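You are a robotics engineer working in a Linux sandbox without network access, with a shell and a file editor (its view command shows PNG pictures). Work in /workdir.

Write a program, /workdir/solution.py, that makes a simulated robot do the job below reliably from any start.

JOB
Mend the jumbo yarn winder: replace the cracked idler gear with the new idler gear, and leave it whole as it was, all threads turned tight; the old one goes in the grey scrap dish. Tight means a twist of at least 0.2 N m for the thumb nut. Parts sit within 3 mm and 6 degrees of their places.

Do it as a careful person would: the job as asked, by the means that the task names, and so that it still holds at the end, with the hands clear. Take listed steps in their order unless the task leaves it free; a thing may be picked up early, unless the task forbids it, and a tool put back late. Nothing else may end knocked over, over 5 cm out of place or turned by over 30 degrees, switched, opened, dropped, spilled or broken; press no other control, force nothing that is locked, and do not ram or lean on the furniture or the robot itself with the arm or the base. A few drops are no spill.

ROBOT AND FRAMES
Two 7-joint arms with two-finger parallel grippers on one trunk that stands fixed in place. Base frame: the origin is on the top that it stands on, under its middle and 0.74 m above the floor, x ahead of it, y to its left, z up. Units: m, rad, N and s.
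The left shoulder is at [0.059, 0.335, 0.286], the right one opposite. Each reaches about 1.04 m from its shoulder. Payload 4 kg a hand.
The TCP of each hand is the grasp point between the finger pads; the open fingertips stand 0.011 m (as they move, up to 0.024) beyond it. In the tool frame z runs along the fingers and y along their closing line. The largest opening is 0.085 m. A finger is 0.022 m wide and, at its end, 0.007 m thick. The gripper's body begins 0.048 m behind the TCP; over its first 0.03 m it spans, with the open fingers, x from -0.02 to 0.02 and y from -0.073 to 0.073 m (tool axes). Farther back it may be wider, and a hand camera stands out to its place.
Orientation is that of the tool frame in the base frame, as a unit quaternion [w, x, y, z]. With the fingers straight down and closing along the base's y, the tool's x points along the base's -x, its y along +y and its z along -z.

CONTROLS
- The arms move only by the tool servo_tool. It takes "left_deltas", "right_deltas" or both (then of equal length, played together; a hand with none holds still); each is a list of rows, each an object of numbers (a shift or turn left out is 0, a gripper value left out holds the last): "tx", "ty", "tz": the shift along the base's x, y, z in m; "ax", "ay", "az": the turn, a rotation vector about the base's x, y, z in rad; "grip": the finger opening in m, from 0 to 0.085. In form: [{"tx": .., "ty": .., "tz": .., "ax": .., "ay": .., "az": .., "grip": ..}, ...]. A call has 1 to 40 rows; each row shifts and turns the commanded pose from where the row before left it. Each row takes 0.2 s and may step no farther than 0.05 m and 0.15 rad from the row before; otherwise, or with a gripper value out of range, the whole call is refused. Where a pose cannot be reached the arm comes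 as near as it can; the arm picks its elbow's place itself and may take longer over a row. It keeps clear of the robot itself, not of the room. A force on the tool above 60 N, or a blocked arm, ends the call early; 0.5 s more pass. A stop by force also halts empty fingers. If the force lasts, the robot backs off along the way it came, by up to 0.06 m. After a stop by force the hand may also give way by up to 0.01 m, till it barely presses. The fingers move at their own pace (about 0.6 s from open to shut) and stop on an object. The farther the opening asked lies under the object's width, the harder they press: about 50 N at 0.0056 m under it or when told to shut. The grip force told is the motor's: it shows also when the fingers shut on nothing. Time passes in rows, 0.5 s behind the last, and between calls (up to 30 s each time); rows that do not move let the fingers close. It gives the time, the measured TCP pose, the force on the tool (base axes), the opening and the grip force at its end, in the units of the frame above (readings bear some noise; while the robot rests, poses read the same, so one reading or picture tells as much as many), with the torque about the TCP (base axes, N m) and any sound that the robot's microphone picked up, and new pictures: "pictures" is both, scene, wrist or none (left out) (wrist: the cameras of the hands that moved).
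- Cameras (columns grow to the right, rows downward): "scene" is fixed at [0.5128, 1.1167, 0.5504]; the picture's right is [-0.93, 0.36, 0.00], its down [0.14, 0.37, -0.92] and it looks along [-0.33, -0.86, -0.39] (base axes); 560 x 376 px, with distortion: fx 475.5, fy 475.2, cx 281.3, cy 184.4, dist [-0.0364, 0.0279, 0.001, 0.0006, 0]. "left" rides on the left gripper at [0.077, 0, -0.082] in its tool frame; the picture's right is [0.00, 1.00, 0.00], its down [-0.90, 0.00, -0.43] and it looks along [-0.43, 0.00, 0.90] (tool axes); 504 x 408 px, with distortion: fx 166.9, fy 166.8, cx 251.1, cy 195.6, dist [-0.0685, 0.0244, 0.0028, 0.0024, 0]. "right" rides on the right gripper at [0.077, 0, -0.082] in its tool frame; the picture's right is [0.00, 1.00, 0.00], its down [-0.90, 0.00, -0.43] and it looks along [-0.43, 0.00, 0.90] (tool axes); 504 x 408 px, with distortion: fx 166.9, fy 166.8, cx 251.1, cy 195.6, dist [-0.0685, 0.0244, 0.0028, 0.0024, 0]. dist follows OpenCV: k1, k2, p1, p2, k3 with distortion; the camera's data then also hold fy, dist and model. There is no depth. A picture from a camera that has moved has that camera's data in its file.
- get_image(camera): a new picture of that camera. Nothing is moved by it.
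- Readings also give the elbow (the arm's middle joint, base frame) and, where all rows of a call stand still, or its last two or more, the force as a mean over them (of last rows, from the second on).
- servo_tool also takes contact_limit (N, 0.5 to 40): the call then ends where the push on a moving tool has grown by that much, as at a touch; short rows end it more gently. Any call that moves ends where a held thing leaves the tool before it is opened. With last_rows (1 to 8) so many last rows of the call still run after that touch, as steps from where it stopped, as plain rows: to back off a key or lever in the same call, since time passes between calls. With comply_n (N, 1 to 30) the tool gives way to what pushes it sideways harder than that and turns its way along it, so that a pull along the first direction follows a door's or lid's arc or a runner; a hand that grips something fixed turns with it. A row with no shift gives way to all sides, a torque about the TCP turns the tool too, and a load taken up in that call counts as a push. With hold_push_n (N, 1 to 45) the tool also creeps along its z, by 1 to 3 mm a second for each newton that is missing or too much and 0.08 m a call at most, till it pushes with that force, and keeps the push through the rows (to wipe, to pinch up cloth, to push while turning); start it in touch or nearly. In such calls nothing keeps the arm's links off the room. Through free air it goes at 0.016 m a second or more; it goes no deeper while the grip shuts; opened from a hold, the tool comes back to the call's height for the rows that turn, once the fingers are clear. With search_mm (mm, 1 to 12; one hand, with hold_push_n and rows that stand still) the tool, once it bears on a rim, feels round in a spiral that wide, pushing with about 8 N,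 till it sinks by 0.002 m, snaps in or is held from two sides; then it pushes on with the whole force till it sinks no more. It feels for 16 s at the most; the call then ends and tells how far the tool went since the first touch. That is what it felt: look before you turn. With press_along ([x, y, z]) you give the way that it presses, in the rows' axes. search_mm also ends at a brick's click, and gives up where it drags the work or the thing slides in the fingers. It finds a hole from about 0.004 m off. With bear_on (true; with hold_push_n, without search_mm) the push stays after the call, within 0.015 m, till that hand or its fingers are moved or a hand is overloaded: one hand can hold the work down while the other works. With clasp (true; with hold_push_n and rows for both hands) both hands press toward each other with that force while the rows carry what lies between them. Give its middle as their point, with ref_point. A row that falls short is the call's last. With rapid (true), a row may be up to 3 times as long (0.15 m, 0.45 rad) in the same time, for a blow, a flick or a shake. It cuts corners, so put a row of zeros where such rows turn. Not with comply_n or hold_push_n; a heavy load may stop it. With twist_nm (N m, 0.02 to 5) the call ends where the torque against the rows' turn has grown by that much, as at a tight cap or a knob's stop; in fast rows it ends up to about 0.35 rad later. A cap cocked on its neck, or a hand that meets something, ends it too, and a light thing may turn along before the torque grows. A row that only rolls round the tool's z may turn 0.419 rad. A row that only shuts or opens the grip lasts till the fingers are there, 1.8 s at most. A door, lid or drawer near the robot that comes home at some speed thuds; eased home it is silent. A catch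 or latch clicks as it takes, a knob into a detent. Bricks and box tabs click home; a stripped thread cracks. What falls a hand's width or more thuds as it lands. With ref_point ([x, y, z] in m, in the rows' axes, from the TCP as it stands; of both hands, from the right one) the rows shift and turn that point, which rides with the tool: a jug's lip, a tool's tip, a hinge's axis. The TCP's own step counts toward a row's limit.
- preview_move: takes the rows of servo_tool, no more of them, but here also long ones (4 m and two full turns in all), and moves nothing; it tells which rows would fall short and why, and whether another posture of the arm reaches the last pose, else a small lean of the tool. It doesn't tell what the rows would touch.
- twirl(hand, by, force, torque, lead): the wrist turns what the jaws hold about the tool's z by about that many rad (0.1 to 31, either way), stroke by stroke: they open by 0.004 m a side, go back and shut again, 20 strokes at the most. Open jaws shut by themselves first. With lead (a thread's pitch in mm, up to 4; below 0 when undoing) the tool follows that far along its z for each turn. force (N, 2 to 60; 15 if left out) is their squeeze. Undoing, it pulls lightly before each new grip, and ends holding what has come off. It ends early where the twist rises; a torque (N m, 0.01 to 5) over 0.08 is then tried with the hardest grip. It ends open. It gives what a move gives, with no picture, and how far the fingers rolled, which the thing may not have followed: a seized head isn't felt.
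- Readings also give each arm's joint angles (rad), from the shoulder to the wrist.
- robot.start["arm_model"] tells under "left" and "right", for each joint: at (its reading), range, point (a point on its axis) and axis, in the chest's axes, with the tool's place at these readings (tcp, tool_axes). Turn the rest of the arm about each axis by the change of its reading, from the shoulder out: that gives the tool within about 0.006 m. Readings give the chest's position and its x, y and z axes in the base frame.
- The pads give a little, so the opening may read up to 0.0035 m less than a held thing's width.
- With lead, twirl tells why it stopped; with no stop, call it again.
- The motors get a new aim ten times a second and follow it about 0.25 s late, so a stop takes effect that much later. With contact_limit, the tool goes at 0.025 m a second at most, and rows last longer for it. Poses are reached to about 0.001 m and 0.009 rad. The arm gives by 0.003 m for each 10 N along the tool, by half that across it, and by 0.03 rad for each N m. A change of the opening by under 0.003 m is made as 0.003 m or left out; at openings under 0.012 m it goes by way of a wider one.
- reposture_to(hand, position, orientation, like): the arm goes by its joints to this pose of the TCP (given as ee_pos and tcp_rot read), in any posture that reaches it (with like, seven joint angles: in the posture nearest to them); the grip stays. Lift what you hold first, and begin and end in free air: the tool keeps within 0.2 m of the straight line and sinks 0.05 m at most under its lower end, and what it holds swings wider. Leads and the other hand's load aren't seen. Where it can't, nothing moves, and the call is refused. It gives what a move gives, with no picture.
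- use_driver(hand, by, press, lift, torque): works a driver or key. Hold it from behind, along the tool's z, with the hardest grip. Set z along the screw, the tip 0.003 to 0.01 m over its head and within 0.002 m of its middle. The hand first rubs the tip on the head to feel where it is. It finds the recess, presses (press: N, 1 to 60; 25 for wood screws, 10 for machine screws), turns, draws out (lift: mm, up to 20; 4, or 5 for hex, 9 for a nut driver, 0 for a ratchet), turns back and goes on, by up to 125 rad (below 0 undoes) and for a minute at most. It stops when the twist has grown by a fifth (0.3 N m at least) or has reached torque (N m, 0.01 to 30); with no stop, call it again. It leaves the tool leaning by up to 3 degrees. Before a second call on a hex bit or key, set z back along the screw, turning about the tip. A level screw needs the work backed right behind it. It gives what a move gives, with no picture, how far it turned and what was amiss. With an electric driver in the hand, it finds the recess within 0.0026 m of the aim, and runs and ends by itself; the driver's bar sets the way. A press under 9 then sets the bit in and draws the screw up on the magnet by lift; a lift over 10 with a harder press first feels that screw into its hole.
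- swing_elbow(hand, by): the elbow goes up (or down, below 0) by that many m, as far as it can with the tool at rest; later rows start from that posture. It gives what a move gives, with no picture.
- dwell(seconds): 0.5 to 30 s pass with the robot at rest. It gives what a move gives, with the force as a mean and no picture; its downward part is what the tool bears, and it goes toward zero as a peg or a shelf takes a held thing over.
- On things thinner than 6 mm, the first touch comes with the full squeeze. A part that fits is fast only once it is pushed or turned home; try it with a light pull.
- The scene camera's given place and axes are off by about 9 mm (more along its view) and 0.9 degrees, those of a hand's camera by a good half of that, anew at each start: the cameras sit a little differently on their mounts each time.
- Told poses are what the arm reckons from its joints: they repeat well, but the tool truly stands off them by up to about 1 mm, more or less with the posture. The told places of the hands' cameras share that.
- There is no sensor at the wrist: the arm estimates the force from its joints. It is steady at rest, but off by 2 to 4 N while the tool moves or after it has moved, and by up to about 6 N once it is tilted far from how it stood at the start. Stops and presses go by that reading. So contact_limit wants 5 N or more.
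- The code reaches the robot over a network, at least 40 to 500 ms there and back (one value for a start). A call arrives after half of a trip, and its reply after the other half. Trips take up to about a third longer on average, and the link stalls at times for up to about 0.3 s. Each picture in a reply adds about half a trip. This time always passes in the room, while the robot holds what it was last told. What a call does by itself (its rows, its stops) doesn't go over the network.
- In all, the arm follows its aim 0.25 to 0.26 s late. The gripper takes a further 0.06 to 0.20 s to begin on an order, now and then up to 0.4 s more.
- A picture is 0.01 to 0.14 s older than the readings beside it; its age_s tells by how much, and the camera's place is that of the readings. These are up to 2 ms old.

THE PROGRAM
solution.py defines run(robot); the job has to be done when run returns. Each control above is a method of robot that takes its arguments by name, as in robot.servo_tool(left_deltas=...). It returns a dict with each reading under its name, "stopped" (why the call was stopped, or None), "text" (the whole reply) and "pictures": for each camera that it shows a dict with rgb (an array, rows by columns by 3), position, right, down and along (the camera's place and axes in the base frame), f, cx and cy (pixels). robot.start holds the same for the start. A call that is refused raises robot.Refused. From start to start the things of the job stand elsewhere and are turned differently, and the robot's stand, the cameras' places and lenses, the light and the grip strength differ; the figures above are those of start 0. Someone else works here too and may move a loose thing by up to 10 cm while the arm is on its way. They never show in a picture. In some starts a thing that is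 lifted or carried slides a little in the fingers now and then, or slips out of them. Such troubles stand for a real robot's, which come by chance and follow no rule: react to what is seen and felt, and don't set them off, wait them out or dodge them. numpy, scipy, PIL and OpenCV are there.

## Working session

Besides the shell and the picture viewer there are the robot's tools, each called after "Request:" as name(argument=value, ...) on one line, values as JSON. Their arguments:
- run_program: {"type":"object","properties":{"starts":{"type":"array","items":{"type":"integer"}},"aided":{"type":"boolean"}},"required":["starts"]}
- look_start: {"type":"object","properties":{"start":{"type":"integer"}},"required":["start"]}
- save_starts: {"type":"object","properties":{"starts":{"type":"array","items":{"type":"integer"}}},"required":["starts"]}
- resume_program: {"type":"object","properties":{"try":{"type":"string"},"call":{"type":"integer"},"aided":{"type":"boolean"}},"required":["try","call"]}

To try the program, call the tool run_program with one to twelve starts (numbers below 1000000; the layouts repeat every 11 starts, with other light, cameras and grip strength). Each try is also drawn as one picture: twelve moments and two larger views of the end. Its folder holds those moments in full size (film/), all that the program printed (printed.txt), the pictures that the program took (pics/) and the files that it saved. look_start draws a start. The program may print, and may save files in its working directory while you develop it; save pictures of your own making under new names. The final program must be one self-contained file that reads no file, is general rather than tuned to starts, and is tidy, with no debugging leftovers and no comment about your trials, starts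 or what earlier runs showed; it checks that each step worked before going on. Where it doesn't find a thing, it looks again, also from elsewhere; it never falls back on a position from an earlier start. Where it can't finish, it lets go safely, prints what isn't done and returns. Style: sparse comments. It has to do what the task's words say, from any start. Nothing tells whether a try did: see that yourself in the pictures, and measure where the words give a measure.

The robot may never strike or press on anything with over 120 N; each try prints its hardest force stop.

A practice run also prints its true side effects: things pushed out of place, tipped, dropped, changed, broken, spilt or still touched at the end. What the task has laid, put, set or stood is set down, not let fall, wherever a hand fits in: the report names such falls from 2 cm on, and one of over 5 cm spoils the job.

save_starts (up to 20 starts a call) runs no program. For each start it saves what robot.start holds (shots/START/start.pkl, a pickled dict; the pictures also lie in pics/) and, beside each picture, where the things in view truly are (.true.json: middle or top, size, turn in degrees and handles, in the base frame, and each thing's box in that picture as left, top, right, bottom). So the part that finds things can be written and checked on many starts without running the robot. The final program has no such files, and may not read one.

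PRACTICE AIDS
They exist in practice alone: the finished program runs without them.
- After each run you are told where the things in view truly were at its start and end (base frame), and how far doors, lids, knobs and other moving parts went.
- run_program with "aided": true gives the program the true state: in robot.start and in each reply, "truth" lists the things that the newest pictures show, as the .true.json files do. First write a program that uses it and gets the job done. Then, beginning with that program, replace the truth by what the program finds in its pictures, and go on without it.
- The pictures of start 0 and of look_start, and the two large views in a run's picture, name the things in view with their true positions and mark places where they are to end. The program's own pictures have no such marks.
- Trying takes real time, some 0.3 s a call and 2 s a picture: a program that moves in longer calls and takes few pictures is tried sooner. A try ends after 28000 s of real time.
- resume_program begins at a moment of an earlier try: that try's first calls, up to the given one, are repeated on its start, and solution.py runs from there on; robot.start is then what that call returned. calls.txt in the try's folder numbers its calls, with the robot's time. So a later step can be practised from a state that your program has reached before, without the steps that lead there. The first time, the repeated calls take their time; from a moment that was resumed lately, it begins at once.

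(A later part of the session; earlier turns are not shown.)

View /workdir/runs/075_start4008/film.png

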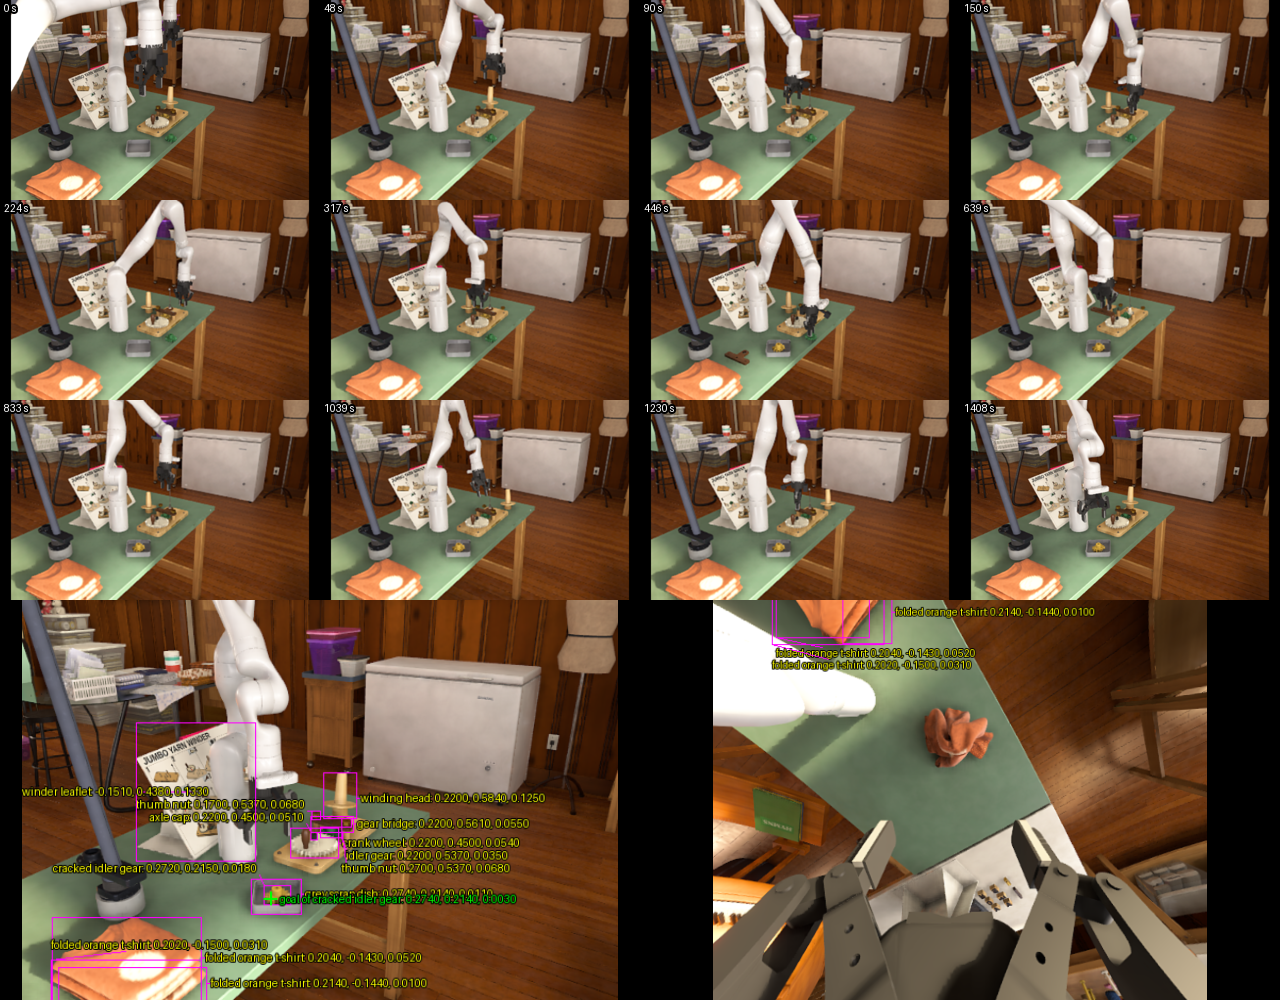

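```bash
cd /workdir && head -c 2500 runs/075_start4008/calls.txt; echo; ls runs/075_start4008/pics | grep png | tr '\n' ' '; ls dev
```

```text
1 9.5 s servo_tool
2 12.6 s servo_tool
3 12.8 s get_image
4 16.6 s servo_tool
5 18.3 s servo_tool
6 18.5 s get_image
7 22.4 s servo_tool
8 23.4 s servo_tool
9 23.7 s get_image
10 27.4 s servo_tool
11 29.1 s servo_tool
12 29.3 s get_image
13 42.2 s servo_tool
14 43.9 s servo_tool
15 44.2 s get_image
16 47.9 s servo_tool
17 49.4 s servo_tool
18 49.6 s get_image
19 55.9 s servo_tool
20 59.4 s servo_tool
21 60.5 s servo_tool
22 60.7 s get_image
23 61.8 s servo_tool
24 64.6 s servo_tool
25 66.3 s servo_tool
26 66.5 s get_image
27 68.8 s servo_tool
28 73.1 s servo_tool
29 73.3 s get_image
30 75.6 s servo_tool
31 78.7 s servo_tool
32 79.8 s servo_tool
33 82.1 s servo_tool
34 82.3 s get_image
35 85.9 s servo_tool
36 86.1 s get_image
37 89.9 s servo_tool
38 91.1 s servo_tool
39 91.3 s get_image
40 95.1 s servo_tool
41 97.0 s servo_tool
42 97.2 s get_image
43 101.0 s servo_tool
44 102.1 s servo_tool
45 102.3 s get_image
46 107.5 s servo_tool
47 111.0 s servo_tool
48 114.5 s servo_tool
49 116.1 s servo_tool
50 118.4 s servo_tool
51 119.7 s servo_tool
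52 124.2 s servo_tool
53 125.6 s servo_tool
54 129.8 s servo_tool
55 130.7 s servo_tool
56 132.1 s servo_tool
57 136.4 s servo_tool
58 137.6 s servo_tool
59 142.2 s servo_tool
60 143.1 s servo_tool
61 144.4 s servo_tool
62 148.8 s servo_tool
63 149.9 s servo_tool
64 154.3 s servo_tool
65 155.2 s servo_tool
66 156.3 s servo_tool
67 160.7 s servo_tool
68 162.2 s servo_tool
69 166.7 s servo_tool
70 167.6 s servo_tool
71 168.9 s servo_tool
72 173.3 s servo_tool
73 175.1 s servo_tool
74 179.6 s servo_tool
75 180.5 s servo_tool
76 181.8 s servo_tool
77 186.4 s servo_tool
78 187.7 s servo_tool
79 192.2 s servo_tool
80 193.1 s servo_tool
81 194.2 s servo_tool
82 198.6 s servo_tool
83 200.2 s servo_tool
84 201.5 s servo_tool
85 206.1 s servo_tool
86 207.0 s servo_tool
87 208.1 s servo_tool
88 212.5 s servo_tool
89 215.0 s servo_tool
90 215.2 s get_image
91 219.6 s servo_tool
92 223.1 s servo_tool
93 224.2 s servo_tool
94 224.4 s get_image
95 225.7 s servo_tool
96 229.1 s servo_tool
97 230.2 s servo_tool
98 232.5 s servo_tool
99 232.7 s get_image
100 236.5 s servo_tool
101 240.0 s servo_tool
102 240.9 s servo_tool
103 243.2 s servo_tool
104 244.3 s servo_tool
105 248.9 s servo_tool
106 250.4 s servo_tool
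107 254.8 s servo_tool
108 255.7 s servo_tool
109 256.8 s servo_tool
110 261.3 s servo_tool
111 262.4 s servo_tool
112 266.9 s servo_tool
113 267.8 s servo_tool
114 268.9 s servo_tool
115 274.1 s servo_tool
116 276.0 s servo_tool

000_left.png 000_right.png 000_scene.png 004_left.png 008_left.png 012_left.png 016_left.png 020_left.png 024_left.png 029_left.png 034_left.png 038_left.png 045_left.png 047_left.png 051_left.png 055_left.png 059_left.png 115_left.png 120_left.png 125_left.png 176_left.png 178_left.png 183_left.png 189_left.png 193_left.png 199_left.png 204_left.png 209_left.png 213_left.png 217_left.png 218_left.png 224_left.png 225_left.png 228_left.png 230_left.png 234_left.png 239_left.png 242_left.png 248_left.png 252_left.png 255_left.png 259_left.png 267_left.png 270_left.png 273_left.png 276_left.png 279_left.png 282_left.png 285_left.png 288_left.png 290_left.png 295_left.png 299_left.png 305_left.png 311_left.png 315_left.png 319_left.png 324_left.png 330_left.png 335_left.png 339_left.png 344_left.png 349_left.png 354_left.png 358_left.png 363_left.png 369_left.png 418_left.png 425_left.png 428_left.png 431_left.png 434_left.png 437_left.png 442_left.png 445_left.png 448_left.png 451_left.png 456_left.png 460_left.png 465_left.png 470_left.png 474_left.png 478_left.png 484_left.png 487_left.png 491_left.png 494_left.png 496_left.png 499_left.png 502_left.png 506_left.png 510_left.png 514_left.png 519_left.png 526_left.png 529_left.png 532_left.png 535_left.png 538_left.png 541_left.png 544_left.png 547_left.png 552_left.png 556_left.png 560_left.png 651_left.png 654_left.png 657_left.png 661_left.png 665_left.png 672_left.png 674_left.png 679_left.png 682_left.png 685_left.png 689_left.png 690_left.png 691_left.png _e.py
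_t.py
anytest.py
base.py
build.sh
carry.py
dish.py
ed.py
elbow.py
exp1.py
exp2.py
exp3.py
exp4.py
final_046.py
final_056.py
final_070.py
final_074.py
final_075.py
fw.py
fw2.py
fw3.py
fw4.py
geo.py
geofit.py
gl.py
gl2.py
gr.py
hooks.py
hw.py
ins.py
ins2.py
kin.py
loc.py
m2.py
m3.py
maps.py
models0.py
mont.py
mounts.pkl
moved.py
odd.py
offjob.py
op.py
peek.py
pull.py
pull2.py
py
qplot.py
rec.py
rec2.py
refit.py
resume.py
sheet.py
show.sh
src_022
src_025
src_027
src_029
src_032
src_043
src_044
src_056
src_070
src_074
src_075
st.py
t1.py
t2.py
t3.py
tight.py
track.py
truth.py
v.py
vz.py
x_giveup.py
x_thread.py
x_true.py
```

```bash
cd /workdir && sed -n 1,520p solution.py
```

```text
"""Replace the cracked idler gear of the jumbo yarn winder."""
from contextlib import suppress
from copy import copy
from itertools import product

import cv2
import numpy as np
from scipy.sparse import csr_matrix
from scipy.sparse.csgraph import dijkstra
from scipy.spatial import ConvexHull
from scipy.spatial.transform import Rotation

UP = np.array([0.0, 0.0, 1.0])


class Failed(Exception):
    pass


class Hemmed(Failed):
    """The hand has no room to take a part."""

    def __init__(self, part):
        super().__init__(f'the hand does not get at the {part.name}')
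        self.part = part


class Anew(Exception):
    """A part has got away or does not sit right in the fingers: the step has to begin again."""


# ---------------------------------------------------------------- poses

def pose(shift=(0, 0, 0), turn=(0, 0, 0)):
    T = np.eye(4)
    T[:3, :3] = Rotation.from_rotvec(turn).as_matrix()
    T[:3, 3] = shift
    return T


def flat(x=0.0, y=0.0, z=0.0, yaw=0.0):
    return pose((x, y, z), (0, 0, yaw))


def apply(T, points):
    return np.asarray(points, float) @ T[:3, :3].T + T[:3, 3]


def rotvec(T):
    return Rotation.from_matrix(T[:3, :3]).as_rotvec()


def yaw_of(T):
    return np.arctan2(T[1, 0], T[0, 0])


def tilt_of(T):
    return np.arccos(np.clip(T[2, 2], -1, 1))


def apart(A, B):
    return norm(A[:3, 3] - B[:3, 3])


def wrap(angle, period=2 * np.pi):
    return (angle + period / 2) % period - period / 2


def heading(angle):
    return np.array([np.cos(angle), np.sin(angle), 0.0])


def unit(v):
    return v / np.maximum(np.linalg.norm(v, axis=-1, keepdims=True), 1e-12)


def best_of(scored):
    return max(scored, key=lambda option: option[0])


def best_first(scored):
    return sorted(scored, key=lambda option: -option[0])


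inv, norm = np.linalg.inv, np.linalg.norm
UPSIDE_DOWN, END_TO_END = pose(turn=(np.pi, 0, 0)), pose(turn=(np.pi / 2, 0, 0))


# ---------------------------------------------------------------- shapes

def drum(radius, z0, z1, x=0.0, y=0.0, top=None, sides=24):
    a = np.arange(sides) * 2 * np.pi / sides
    return np.array([(x + r * np.cos(t), y + r * np.sin(t), z)
                     for r, z in ((radius, z0), (top or radius, z1)) for t in a])


def slab(x0, x1, y0, y1, z0, z1, corner=0.0):
    return np.vstack([drum(corner, z0, z1, x, y, sides=16)
                      for x in (x0 + corner, x1 - corner) for y in (y0 + corner, y1 - corner)])


def cog(count, root, tip, z0, z1, paint, flank=(0.0021, 0.0019, 0.0008)):
    edge = zip((root - 0.001, (root + tip) / 2, tip), flank)
    tooth = np.array([(r, s * w, z) for r, w in edge for s in (-1, 1) for z in (z0, z1)])
    teeth = [apply(flat(yaw=2 * np.pi * k / count), tooth) for k in range(count)]
    return [(solid, paint) for solid in teeth + [drum(root, z0, z1, sides=2 * count)]]


class Shape:
    """A rigid thing as a union of convex, painted solids."""

    def __init__(self, solids):
        self.solids = solids
        self.paints = np.array([paint for _, paint in solids])
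        self.corners = np.vstack([points for points, _ in solids])
        planes, ends, sides, owner = [], [], [], []
        for k, (points, _) in enumerate(solids):
            hull = ConvexHull(points)
            planes.append(np.unique(hull.equations.round(7), axis=0))
            for j in range(3):
                other = hull.neighbors[:, j]
                sharp = (other > np.arange(len(other))) & (norm(hull.equations - hull.equations[other], axis=1) > 1e-6)
                ends.append(points[np.delete(hull.simplices, j, 1)][sharp])
                sides.append(np.stack([hull.equations, hull.equations[other]], 1)[sharp])
                owner += [k] * sharp.sum()
        self.first = np.cumsum([0] + [len(p) for p in planes[:-1]])
        self.planes, self.ends, self.sides = np.vstack(planes), np.vstack(ends), np.vstack(sides)
        self.owner = np.array(owner)

    def cloud(self):
        """Points spread over the solids, close enough to test them against a map of heights."""
        middles = np.array([points.mean(0) for points, _ in self.solids])[self.owner]
        rims = np.linspace(self.ends[:, 0], self.ends[:, 1], 8)
        points = np.vstack([*rims, *((rims + middles) / 2)])
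        kept = np.unique((points / 0.006).round(), axis=0, return_index=True)[1]
        return np.unique(np.vstack([points[kept], self.corners]), axis=0)

    def distance(self, points):
        """About how far the nearest of the points lies outside; below zero inside."""
        return np.maximum.reduceat(points @ self.planes[:, :3].T + self.planes[:, 3], self.first, 1).min()

    def crossings(self, eye, points, margin):
        """Per ray and solid: whether it is hit, and the share of the way to the point at which it is entered."""
        height = self.planes @ np.r_[eye, 1] - margin
        rate = (points - eye) @ self.planes[:, :3].T
        share = -height / np.where(np.abs(rate) < 1e-12, 1e-12, rate)
        enter = np.maximum.reduceat(np.where(rate < -1e-12, share, 0), self.first, 1)
        leave = np.minimum.reduceat(np.where(rate < -1e-12, np.inf, share), self.first, 1)
        return enter < leave, enter

    def silhouette(self, eye, spacing):
        """Points on the rims of the solids as seen from eye, with their outward ways and solids."""
        facing = self.sides @ np.r_[eye, 1] > 0
        rim = np.flatnonzero(facing[:, 0] != facing[:, 1])
        a, b = self.ends[rim, 0], self.ends[rim, 1]
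        out = np.cross(unit(a - eye), b - a)
        run = np.r_[0, np.cumsum(norm(out, axis=1))]
        at = np.arange(spacing / 2, run[-1], spacing)
        k = np.searchsorted(run, at) - 1
        out = unit(out) * np.sign((out * self.sides[rim, :, :3].sum(1)).sum(1))[:, None]
        share = (at - run[k]) / (run[k + 1] - run[k])
        return a[k] + share[:, None] * (b - a)[k], out[k], self.owner[rim[k]]


class Thing:
    """A shape at the pose T. It looks the same after 1 / folds of a turn."""

    def __init__(self, name, shape, T=None, folds=1):
        self.name, self.shape, self.T, self.folds = name, shape, T, folds
        self.paint = shape.paints[0]
        self.radius = norm(shape.corners[:, :2], axis=1).max()
        self.height = shape.corners[:, 2].max()
        self.fine_turn = min(0.005 / self.radius, np.pi / 2 / folds)
        self.seated = False

    def at(self, T):
        twin = copy(self)
        twin.T = T
        return twin


class Part(Thing):
    """A thing to be handled.

    Upright, the TCP takes it at grasp (in its own frame), the jaws closing along its y on width. Lying otherwise, it
    is taken across a waist: a frame and the width along its y. It is free of the winder once it is rise above its
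    seat. The rough shape leaves out what is too fine to search for."""

    def __init__(self, name, shape, seat, folds, grasp, width, rise, waists, rough=None, is_round=True):
        super().__init__(name, shape, folds=folds)
        self.seat, self.grasp, self.width, self.rise = seat, grasp, width, rise
        self.waists, self.rough, self.is_round = waists, rough or shape, is_round
        self.cloud = shape.cloud()
        self.middle = self.cloud.mean(0)
        self.size = norm(self.cloud - self.middle, axis=1).max()

    def centre(self):
        return apply(self.T, self.middle)

    def sit_in(self, frame):
        """Note that it is on its seat; a round part keeps its turn."""
        seat = frame.T @ self.seat
        self.T, self.seated = seat @ flat(yaw=yaw_of(inv(seat) @ self.T) * self.is_round), True

    def stands(self):
        return tilt_of(self.T) < 0.25 and abs(self.T[2, 3]) < 0.006


# ---------------------------------------------------------------- the winder, about its idler pin, x toward the spindle

# Mean and spread of log(red / green), log(blue / green) and log(green), with the table as the reference.
PAINTS = {name: np.float32(tone) for name, tone in {
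    'table': ((-0.12, -0.28, 4.9), (0.05, 0.055, 0.6)),
    'green': ((-0.65, -0.55, 4.6), (0.22, 0.2, 0.6)),
    'white': ((0.03, -0.12, 5.4), (0.04, 0.08, 0.3)),
    'grey': ((0.07, -0.06, 4.8), (0.045, 0.05, 0.4)),
    'wood': ((0.24, -0.5, 5.15), (0.08, 0.15, 0.35)),
    'brown': ((0.45, -0.35, 4.25), (0.14, 0.12, 0.4)),
    'brass': ((0.35, -1.1, 4.3), (0.18, 0.35, 0.5)),
    'yellow': ((0.15, -1.1, 5.0), (0.08, 0.3, 0.4)),
    'dark': ((0.1, -0.12, 3.9), (0.1, 0.12, 0.45)),
}.items()}
ANY_WAY, LEVEL = (0.01, 0.01, 0.01, 0.3, 0.3, 0.3), (0.01, 0.01, 0.01, 0, 0, 0.3)
ON_TABLE, ON_SEAT = (0.01, 0.01, 0.0005, 0, 0, 0.2), (0.0006, 0.0006, 0.0005, 0, 0, 0.2)
ANY_PLACE, MOUNT_SLACK = (0.01, 0.01, 0, 0, 0, 0.05), np.array([0.004] * 3 + [0.008] * 3)

STUDS = (-0.05, 0.05)
BASE = [(slab(-0.1816, 0.148, -0.0747, 0.0747, 0.0015, 0.0176, 0.02), 'wood')]
BASE_MIDDLE = BASE[0][0].mean(0) * (1, 1, 0)
FRAME = Shape(BASE + [(drum(0.0054, 0.0176, 0.0202, x, y, sides=12), 'dark')
                      for x in (-0.165, 0.1082) for y in (-0.058, 0.058)]
              + [(drum(0.0093, 0.0176, 0.05, 0, y), 'wood') for y in STUDS]
              + [(drum(0.003, 0.05, 0.068, 0, y, sides=8), 'plain') for y in STUDS]
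              + [(drum(0.0103, 0.0176, 0.0205), 'dark'), (drum(0.004, 0.02, 0.059, sides=8), 'plain'),
                 (drum(0.004, 0.018, 0.155, 0.13, 0.05, top=0.008, sides=8), 'plain')])
CRANK = Shape(cog(30, 0.0546, 0.063, 0.022, 0.034, 'white')
              + [(drum(0.0075, 0.0446, 0.0584), 'dark'), (drum(0.011, 0.035, 0.087, -0.042, sides=8), 'plain')])
SPINDLE = Shape(cog(10, 0.015, 0.0232, 0.022, 0.034, 'white')
                + [(drum(0.01, 0.035, 0.063, top=0.008), 'plain'),
                   (slab(-0.005, 0.005, -0.005, 0.005, 0.063, 0.079), 'plain')])
BRIDGE = Shape([(slab(-0.0147, 0.0147, -0.0638, 0.0638, 0.0003, 0.0102, 0.006), 'brown'),
                (slab(0, 0.0632, -0.0147, 0.0147, 0.0003, 0.0102, 0.006), 'brown')])
NUT = Shape([(drum(0.0129, 0.007, 0.016), 'brass'), (drum(0.008, 0, 0.007), 'brass')])
CONE = pose((0.0007, 0, 0.0324), (0, 0.2, 0))
HEAD = Shape([(drum(0.0217, 0.0005, 0.03), 'wood'), (apply(CONE, drum(0.0468, 0, 0.0035, sides=40)), 'wood'),
              (apply(CONE, drum(0.0183, 0.0035, 0.0893, top=0.0132)), 'wood')])
DISH_FLOOR, DISH_BLOCK = 0.003, slab(-0.055, 0.055, -0.055, 0.055, 0, 0.022, 0.012)
DISH_WALLS = slab(0.052, 0.055, -0.044, 0.044, 0, 0.022), DISH_BLOCK[(DISH_BLOCK[:, :2] > 0.042).all(1)]
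DISH = Shape([(apply(flat(yaw=k * np.pi / 2), wall), 'grey') for wall in DISH_WALLS for k in range(4)]
             + [(DISH_BLOCK * (0.96, 0.96, DISH_FLOOR / 0.022), 'grey')])

CRANK_SEAT, SPINDLE_SEAT = flat(-0.0866), flat(0.0466, yaw=np.pi / 10)
GEAR_SEAT, BRIDGE_SEAT, HEAD_SEAT = flat(z=0.021), flat(z=0.05), SPINDLE_SEAT @ flat(z=0.063)
NUT_SEATS = [flat(0, y, 0.06) for y in STUDS]


def joined(*placed):
    return Shape([(apply(T, points), paint) for shape, T in placed for points, paint in shape.solids])


SKETCH = joined((Shape(BASE), flat()), (Shape([(drum(0.059, 0.021, 0.035), 'white')]), CRANK_SEAT),
                (BRIDGE, BRIDGE_SEAT), (HEAD, HEAD_SEAT))


def winding_head():
    waists = [(CONE @ flat(z=0.045), 0.032), (CONE @ flat(z=0.07), 0.029), (flat(z=0.014), 0.0434)]
    return Part('winding head', HEAD, HEAD_SEAT, 1, (0.0155, 0, 0.087), 0.0325, 0.016, waists)


def thumb_nut(seat):
    waists = [(flat(z=0.0115), 0.027), (flat(z=0.008) @ END_TO_END, 0.016)]
    return Part('thumb nut', NUT, seat, 16, (0, 0, 0.0275), 0.027, 0.008, waists)


def gear_bridge():
    waists = [(flat(x, y, 0.0052, np.pi / 2 * (y != 0)), 0.03) for x, y in ((0.034, 0), (0, 0.036), (0, -0.036))]
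    return Part('gear bridge', BRIDGE, BRIDGE_SEAT, 1, (0.031, 0, 0.0255), 0.03, 0.029, waists, is_round=False)


def idler_gear(name, paint):
    hub = [(drum(0.0114, 0.01, 0.0285), paint)]
    shape, rough = cog(13, 0.021, 0.0291, 0.0014, 0.012, paint), [(drum(0.026, 0.0014, 0.012), paint)]
    waists = [(flat(z=0.0067), 0.0575), (flat(z=0.021), 0.0236), (flat(z=0.0143) @ END_TO_END, 0.0285)]
    return Part(name, Shape(shape + hub), GEAR_SEAT, 13, (0, 0, 0.041), 0.0236, 0.038, waists, Shape(rough + hub))


def fingertip(opening):
    return np.interp(opening, (0.018, 0.04, 0.06, 0.085), (0.0244, 0.0226, 0.0191, 0.0109))


def gripper(opening):
    tip, y = fingertip(opening), opening / 2
    finger = np.vstack([slab(-0.0115, 0.0115, y, y + 0.008, tip - 0.001, tip),
                        slab(-0.0115, 0.0115, y, y + 0.015, tip - 0.038, tip - 0.018)])
    link = np.vstack([slab(-0.015, 0.015, y, y + 0.022, tip - 0.05, tip - 0.036),
                      slab(-0.021, 0.021, 0.012, 0.073, -0.09, -0.055)])
    body = np.vstack([slab(-0.02, 0.02, -0.04, 0.04, -0.06, -0.048), drum(0.04, -0.12, -0.08, sides=12)])
    return Shape([(points * (1, side, 1), 'dark') for points in (finger, link) for side in (1, -1)] + [(body, 'dark')])


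def hand_cloud(opening):
    camera = slab(0.055, 0.108, -0.022, 0.022, -0.12, -0.068)
    return Shape(gripper(opening).solids + [(camera, 'dark'), (drum(0.06, -0.3, -0.13, sides=12), 'white')]).cloud()


# ---------------------------------------------------------------- pictures

def sample(image, uv, how=cv2.INTER_LINEAR):
    uv = np.asarray(uv, np.float32)
    rows = uv.reshape(-1, uv.shape[-2], 2)
    return cv2.remap(image, rows, None, how).reshape(uv.shape[:-1] + image.shape[2:])


class View:
    """A picture with its camera; mount is the shared correction of where that camera sits."""

    def __init__(self, picture, mount, blockers=()):
        axes = np.stack([picture['right'], picture['down'], picture['along']], 1)
        self.told = pose(picture['position'], Rotation.from_matrix(axes).as_rotvec())
        self.mount, self.blockers = mount, list(blockers)
        self.focal = np.array([picture['f'], picture['fy']])
        self.centre = np.array([picture['cx'], picture['cy']])
        self.dist = picture['dist']
        rgb = cv2.GaussianBlur(picture['rgb'].astype(np.float32), (0, 0), 0.7)
        self.size = np.array(rgb.shape[1::-1])
        r, g, b = cv2.split(rgb)
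        light = (r + g + b) / 3
        bands = cv2.merge([light, 2 * (r - g), 1.5 * (b - g)])
        level = cv2.GaussianBlur(light, (0, 0), 3)[..., None] + 40
        self.slopes = [cv2.Scharr(bands, -1, dx, 1 - dx) / 32 / level for dx in (1, 0)]
        log = np.log(rgb + 4)
        tone = np.dstack([log[..., 0] - log[..., 1], log[..., 2] - log[..., 1], log[..., 1]])
        green = (np.abs(tone[..., :2] - PAINTS['table'][0][:2]) < 0.13).all(-1)
        if green.sum() > 1000:
            tone += np.float32(PAINTS['table'][0] - np.median(tone[green], 0))
        self.tone = tone
        odds = {name: np.exp(-0.5 * (((tone - mean) / spread) ** 2).sum(-1)) / np.sqrt(np.prod(spread))
                for name, (mean, spread) in PAINTS.items()}
        total = sum(odds.values()) + 0.1
        self.paint = {name: np.float32(o / total) for name, o in odds.items()}
        self.paint['grey'] += self.paint['dark']
        self.paint['truly green'] = self.paint['green']
        white = max(g.max(), 220)  # sunlight bleaches things to this
        blown = np.float32(g > white - 17)
        self.paint['wood'] = np.maximum(self.paint['wood'], np.clip((r - white + 30) / 10, 0, 1))
        self.paint['bare'] = np.maximum(self.paint['table'] > 0.3, blown)
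        self.paint['tinted'] = np.maximum(self.paint['table'], (np.abs(tone[..., :2] + (0.1, 0.38)) < 0.25).all(-1))
        self.paint['glare'] = cv2.dilate(cv2.erode(blown, np.ones((19, 19))), np.ones((27, 27)))
        self.hollow = np.clip((1 - (light + 2) / (np.float32(cv2.medianBlur(np.uint8(light), 11)) + 2)) / 0.3, 0, 1)

    def camera(self, nudge=np.zeros(6)):
        return self.told @ pose(*np.split(self.mount + nudge, 2))

    def project(self, points, camera=None):
        p = apply(inv(self.camera() if camera is None else camera), points)
        x, y = np.moveaxis(np.clip(p[..., :2] / np.maximum(p[..., 2:], 1e-3), -9, 9), -1, 0)
        k1, k2, p1, p2, k3 = self.dist
        r = x * x + y * y
        gain = 1 + r * (k1 + r * (k2 + r * k3))
        return np.stack([x * gain + 2 * p1 * x * y + p2 * (r + 2 * x * x),
                         y * gain + p1 * (r + 2 * y * y) + 2 * p2 * x * y], -1) * self.focal + self.centre

    def sees(self, points, others=(), margin=0.001):
        eye, uv = self.camera()[:3, 3], self.project(points)
        clear = ((uv > 4) & (uv < self.size - 5)).all(-1)
        for thing in self.blockers + list(others):
            back = inv(thing.T)
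            hit, enter = thing.shape.crossings(apply(back, eye), apply(back, points[clear]), margin)
            clear[clear] = ~(hit & (enter < 1)).any(1)
        return clear

    def single_out(self, paint, things):
        """Mark as 'new' what neither the table nor these things explain, and let that stand for the paint."""
        solids = [(apply(thing.T, points), own) for thing in things for points, own in thing.shape.solids]
        names, back = ['table', *sorted({own for _, own in solids})], inv(self.camera())
        drawn = np.zeros(self.tone.shape[:2], np.uint8)
        for points, own in sorted(solids, key=lambda solid: solid[0][:, 2].max()):
            if (apply(back, points)[:, 2] > 0.01).all():
                cv2.fillConvexPoly(drawn, cv2.convexHull(self.project(points).astype(np.int32)), names.index(own))
        known, alike = np.zeros((2, *drawn.shape), np.float32)
        plain = {'table': np.maximum(self.paint['table'], self.paint['bare'] * self.paint['glare']), 'plain': 1}
        for k in np.unique(drawn):
            near = cv2.dilate(np.uint8(drawn == k), np.ones((5, 5)))
            off = (((self.tone - np.median(self.tone[drawn == k], 0)) / (0.2, 0.3, 1.0)) ** 2).sum(-1)
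            known = np.maximum(known, np.float32(near * plain.get(names[k], np.clip(1.5 - off / 2, 0, 1))))
            alike += near * (names[k] == paint)
        own = np.clip(2 * self.paint[paint] - 0.4, 0, 1)
        self.paint['new'], self.paint[paint] = np.maximum(1 - known, own - alike), np.maximum(1 - known, own)

    def outline(self, shape, T, others=(), spacing=2.5):
        """The rim points of a shape that should show as edges: points (its frame), normals (picture), paints."""
        eye = self.camera()[:3, 3]
        pixel = norm(T[:3, 3] - eye) / self.focal[0]
        points, out, owner = shape.silhouette(apply(inv(T), eye), spacing * pixel)
        world, paints = apply(T, points), shape.paints[owner]
        keep = self.sees(world) & (paints != 'plain')
        for other, place in [(shape, T)] + [(t.shape, t.T) for t in others]:
            back, k = inv(place), np.flatnonzero(keep)
            hit, enter = other.crossings(apply(back, eye), apply(back, world[k]), 0.0008)
            hides = (1 - enter) * norm(world[k] - eye, axis=1)[:, None] > 0.002
            if place is T:
                hides |= shape.paints == paints[k, None]
                hides[np.arange(len(k)), owner[k]] = False
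            keep[k] = ~(hit & hides).any(1)
        points, out, world = points[keep], out[keep] @ T[:3, :3].T, world[keep]
        uv = self.project(world)
        along = unit(self.project(world + 1e-4 * np.cross(out, unit(world - eye))) - uv)
        normal = along[:, ::-1] * (1, -1)
        normal *= np.sign(((self.project(world + 1e-4 * out) - uv) * normal).sum(1))[:, None]
        return points, normal, paints[keep]

    def edges(self, uv, normal, paints, gap=2.0):
        """At uv (..., n, 2): the slope across each rim, and how far its paint lies inside and not outside."""
        slope = sum(sample(s, uv, cv2.INTER_CUBIC) * normal[:, k, None] for k, s in enumerate(self.slopes))
        step = np.zeros(uv.shape[:-1])
        for name in set(paints):
            k = paints == name
            inside, outside = (sample(self.paint[name], uv[..., k, :] + s * normal[k]) for s in (-gap, gap))
            step[..., k] = inside - outside
        return norm(slope, axis=-1), step

    def match(self, thing, others, reach):
        points, normal, paints = self.outline(thing.shape, thing.T, others)
        if len(points) < 5:
            return None
        uv = self.project(apply(thing.T, points))
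        offsets = np.arange(-reach - 0.5, reach + 0.6, 0.5)
        slope, step = self.edges(uv + offsets[:, None, None] * normal, normal, paints)
        peak = (slope[1:-1] >= slope[:-2]) & (slope[1:-1] > slope[2:])
        worth = (slope / (slope + 0.04) * (0.3 + 0.7 * np.maximum(step, 0)))[1:-1] * peak
        best = (worth * np.exp(-0.5 * (offsets[1:-1, None] / reach) ** 2)).argmax(0)
        k = np.arange(len(points))
        a, b, c = (slope[best + j, k] for j in range(3))
        offset = offsets[best + 1] + 0.25 * np.clip((a - c) / np.minimum(a - 2 * b + c, -1e-9), -1, 1)
        return points, uv + offset[:, None] * normal, normal, worth[best, k]


def fit(things, views, slack, others=(), reaches=(4, 3, 2, 1.5), frame=None, calibrate=False):
    """Move things as one (and the camera's mount) till their rims lie on edges; gives the share of rim that does.

    slack is how far they are expected to be off, along and about the axes of frame."""
    frame = things[0].T if frame is None else frame
    local = [inv(frame) @ thing.T for thing in things]
    slack = np.r_[slack, MOUNT_SLACK * calibrate]
    free, x, share = np.flatnonzero(slack), np.zeros(12), 0.0
    mount = views[0].mount

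    def misses(x):
        T = frame @ pose(x[:3], x[3:6])
        return np.concatenate([((view.project(apply(T @ own, points), view.camera(x[6:])) - edge) * normal).sum(1)
                               for view, own, points, edge, normal, _ in found])

    for reach in reaches:
        found = [(view, own, *match) for view in views for thing, own in zip(things, local)
                 if (match := view.match(thing, [t for t in (*things, *others) if t is not thing], reach))]
        if not found:
            return 0.0
        worth = np.concatenate([match[-1] for match in found])
        slopes = np.stack([(misses(x + 1e-5 * np.eye(12)[k]) - misses(x)) / 1e-5 for k in free], 1)
        for scale in (1.0, 0.6, 0.4, 0.3):
            miss = misses(x)
            weight = worth / (1 + (miss / (scale * reach)) ** 2) ** 2
            prior = (x + np.r_[np.zeros(6), mount])[free] / slack[free] ** 2
            x[free] -= np.linalg.solve(slopes.T * weight @ slopes + np.diag(slack[free] ** -2),
                                       slopes.T @ (weight * miss) + prior)
        share = np.mean(np.minimum(worth / 0.3, 1) * (np.abs(misses(x)) < 1))
        for thing, own in zip(things, local):
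            thing.T = frame @ pose(x[:3], x[3:6]) @ own
        mount += x[6:]
        x[6:] = 0
    return share


def cells(x0, x1, y0, y1, pitch):
    return np.stack(np.meshgrid(np.arange(x0, x1, pitch), np.arange(y0, y1, pitch), [0.0], indexing='ij'), -1)[:, :, 0]


def painted(views, paint, points, others=()):
    """Per view and point: how much the picture shows that paint there, or nan where it doesn't show the point."""
    line = points.reshape(-1, 3)
    maps = [np.where(view.sees(line, others).reshape(points.shape[:2]),
                     sample(view.paint[paint], view.project(points)), np.nan) for view in views]
    return np.array(maps)


def over_views(maps):
    return np.nansum(maps, 0) / (np.isfinite(maps).sum(0) + 0.5)


def peaks(worths):
    """In a stack of maps: the layers, rows and columns that stand out from their surroundings, the highest first."""
    worth = np.max(worths, 0)
    spots = np.argwhere((worth >= cv2.dilate(worth, np.ones((7, 7)))) & (worth > 0.02))
    return [(np.argmax(worths[:, i, j]), i, j) for i, j in sorted(spots, key=lambda spot: -worth[tuple(spot)])]


def patches(views, paint, radius, heights, centre, span, others=()):
    """The places at these heights where a patch of that paint and size is seen, the plainest first."""
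    pitch = max(radius / 5, 0.004)
    grid, worths = cells(centre[0] - span, centre[0] + span, centre[1] - span, centre[1] + span, pitch), []
    for height in heights:
        mean = over_views(painted(views, paint, grid + height * UP, others))
        worths.append(np.subtract(*(cv2.GaussianBlur(mean, (0, 0), blur * radius / pitch) for blur in (0.6, 1.5))))
    return [grid[i, j] + heights[k] * UP for k, i, j in peaks(np.array(worths))]


def plates(views):
    """Where and how turned a rim like that of the winder's base shows against the table, each after its worth."""
    pitch, yaws = 0.01, np.arange(18) * np.pi / 18
    grid = cells(-0.6, 1.2, -1.1, 1.1, pitch)
    wood, bare, table = (painted(views, paint, grid + 0.012 * UP) for paint in ('wood', 'bare', 'table'))
    inside, outside = over_views(wood * (1 - 0.7 * bare)), over_views(table)
    rim, out, _ = Shape(BASE).silhouette(10 * UP, 2 * pitch)
    pairs = np.stack([rim - 0.015 * out, rim + 0.015 * out], 1) - BASE_MIDDLE
    worths = np.array([np.mean([np.roll(inside, -a, (0, 1)) * np.roll(outside, -b, (0, 1))
                                for a, b in (apply(flat(yaw=yaw), pairs)[..., :2] / pitch).round().astype(int)], 0)
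                       for yaw in yaws])
    return [(worths[k, i, j], flat(*grid[i, j], yaws[k])) for k, i, j in peaks(worths)]
```

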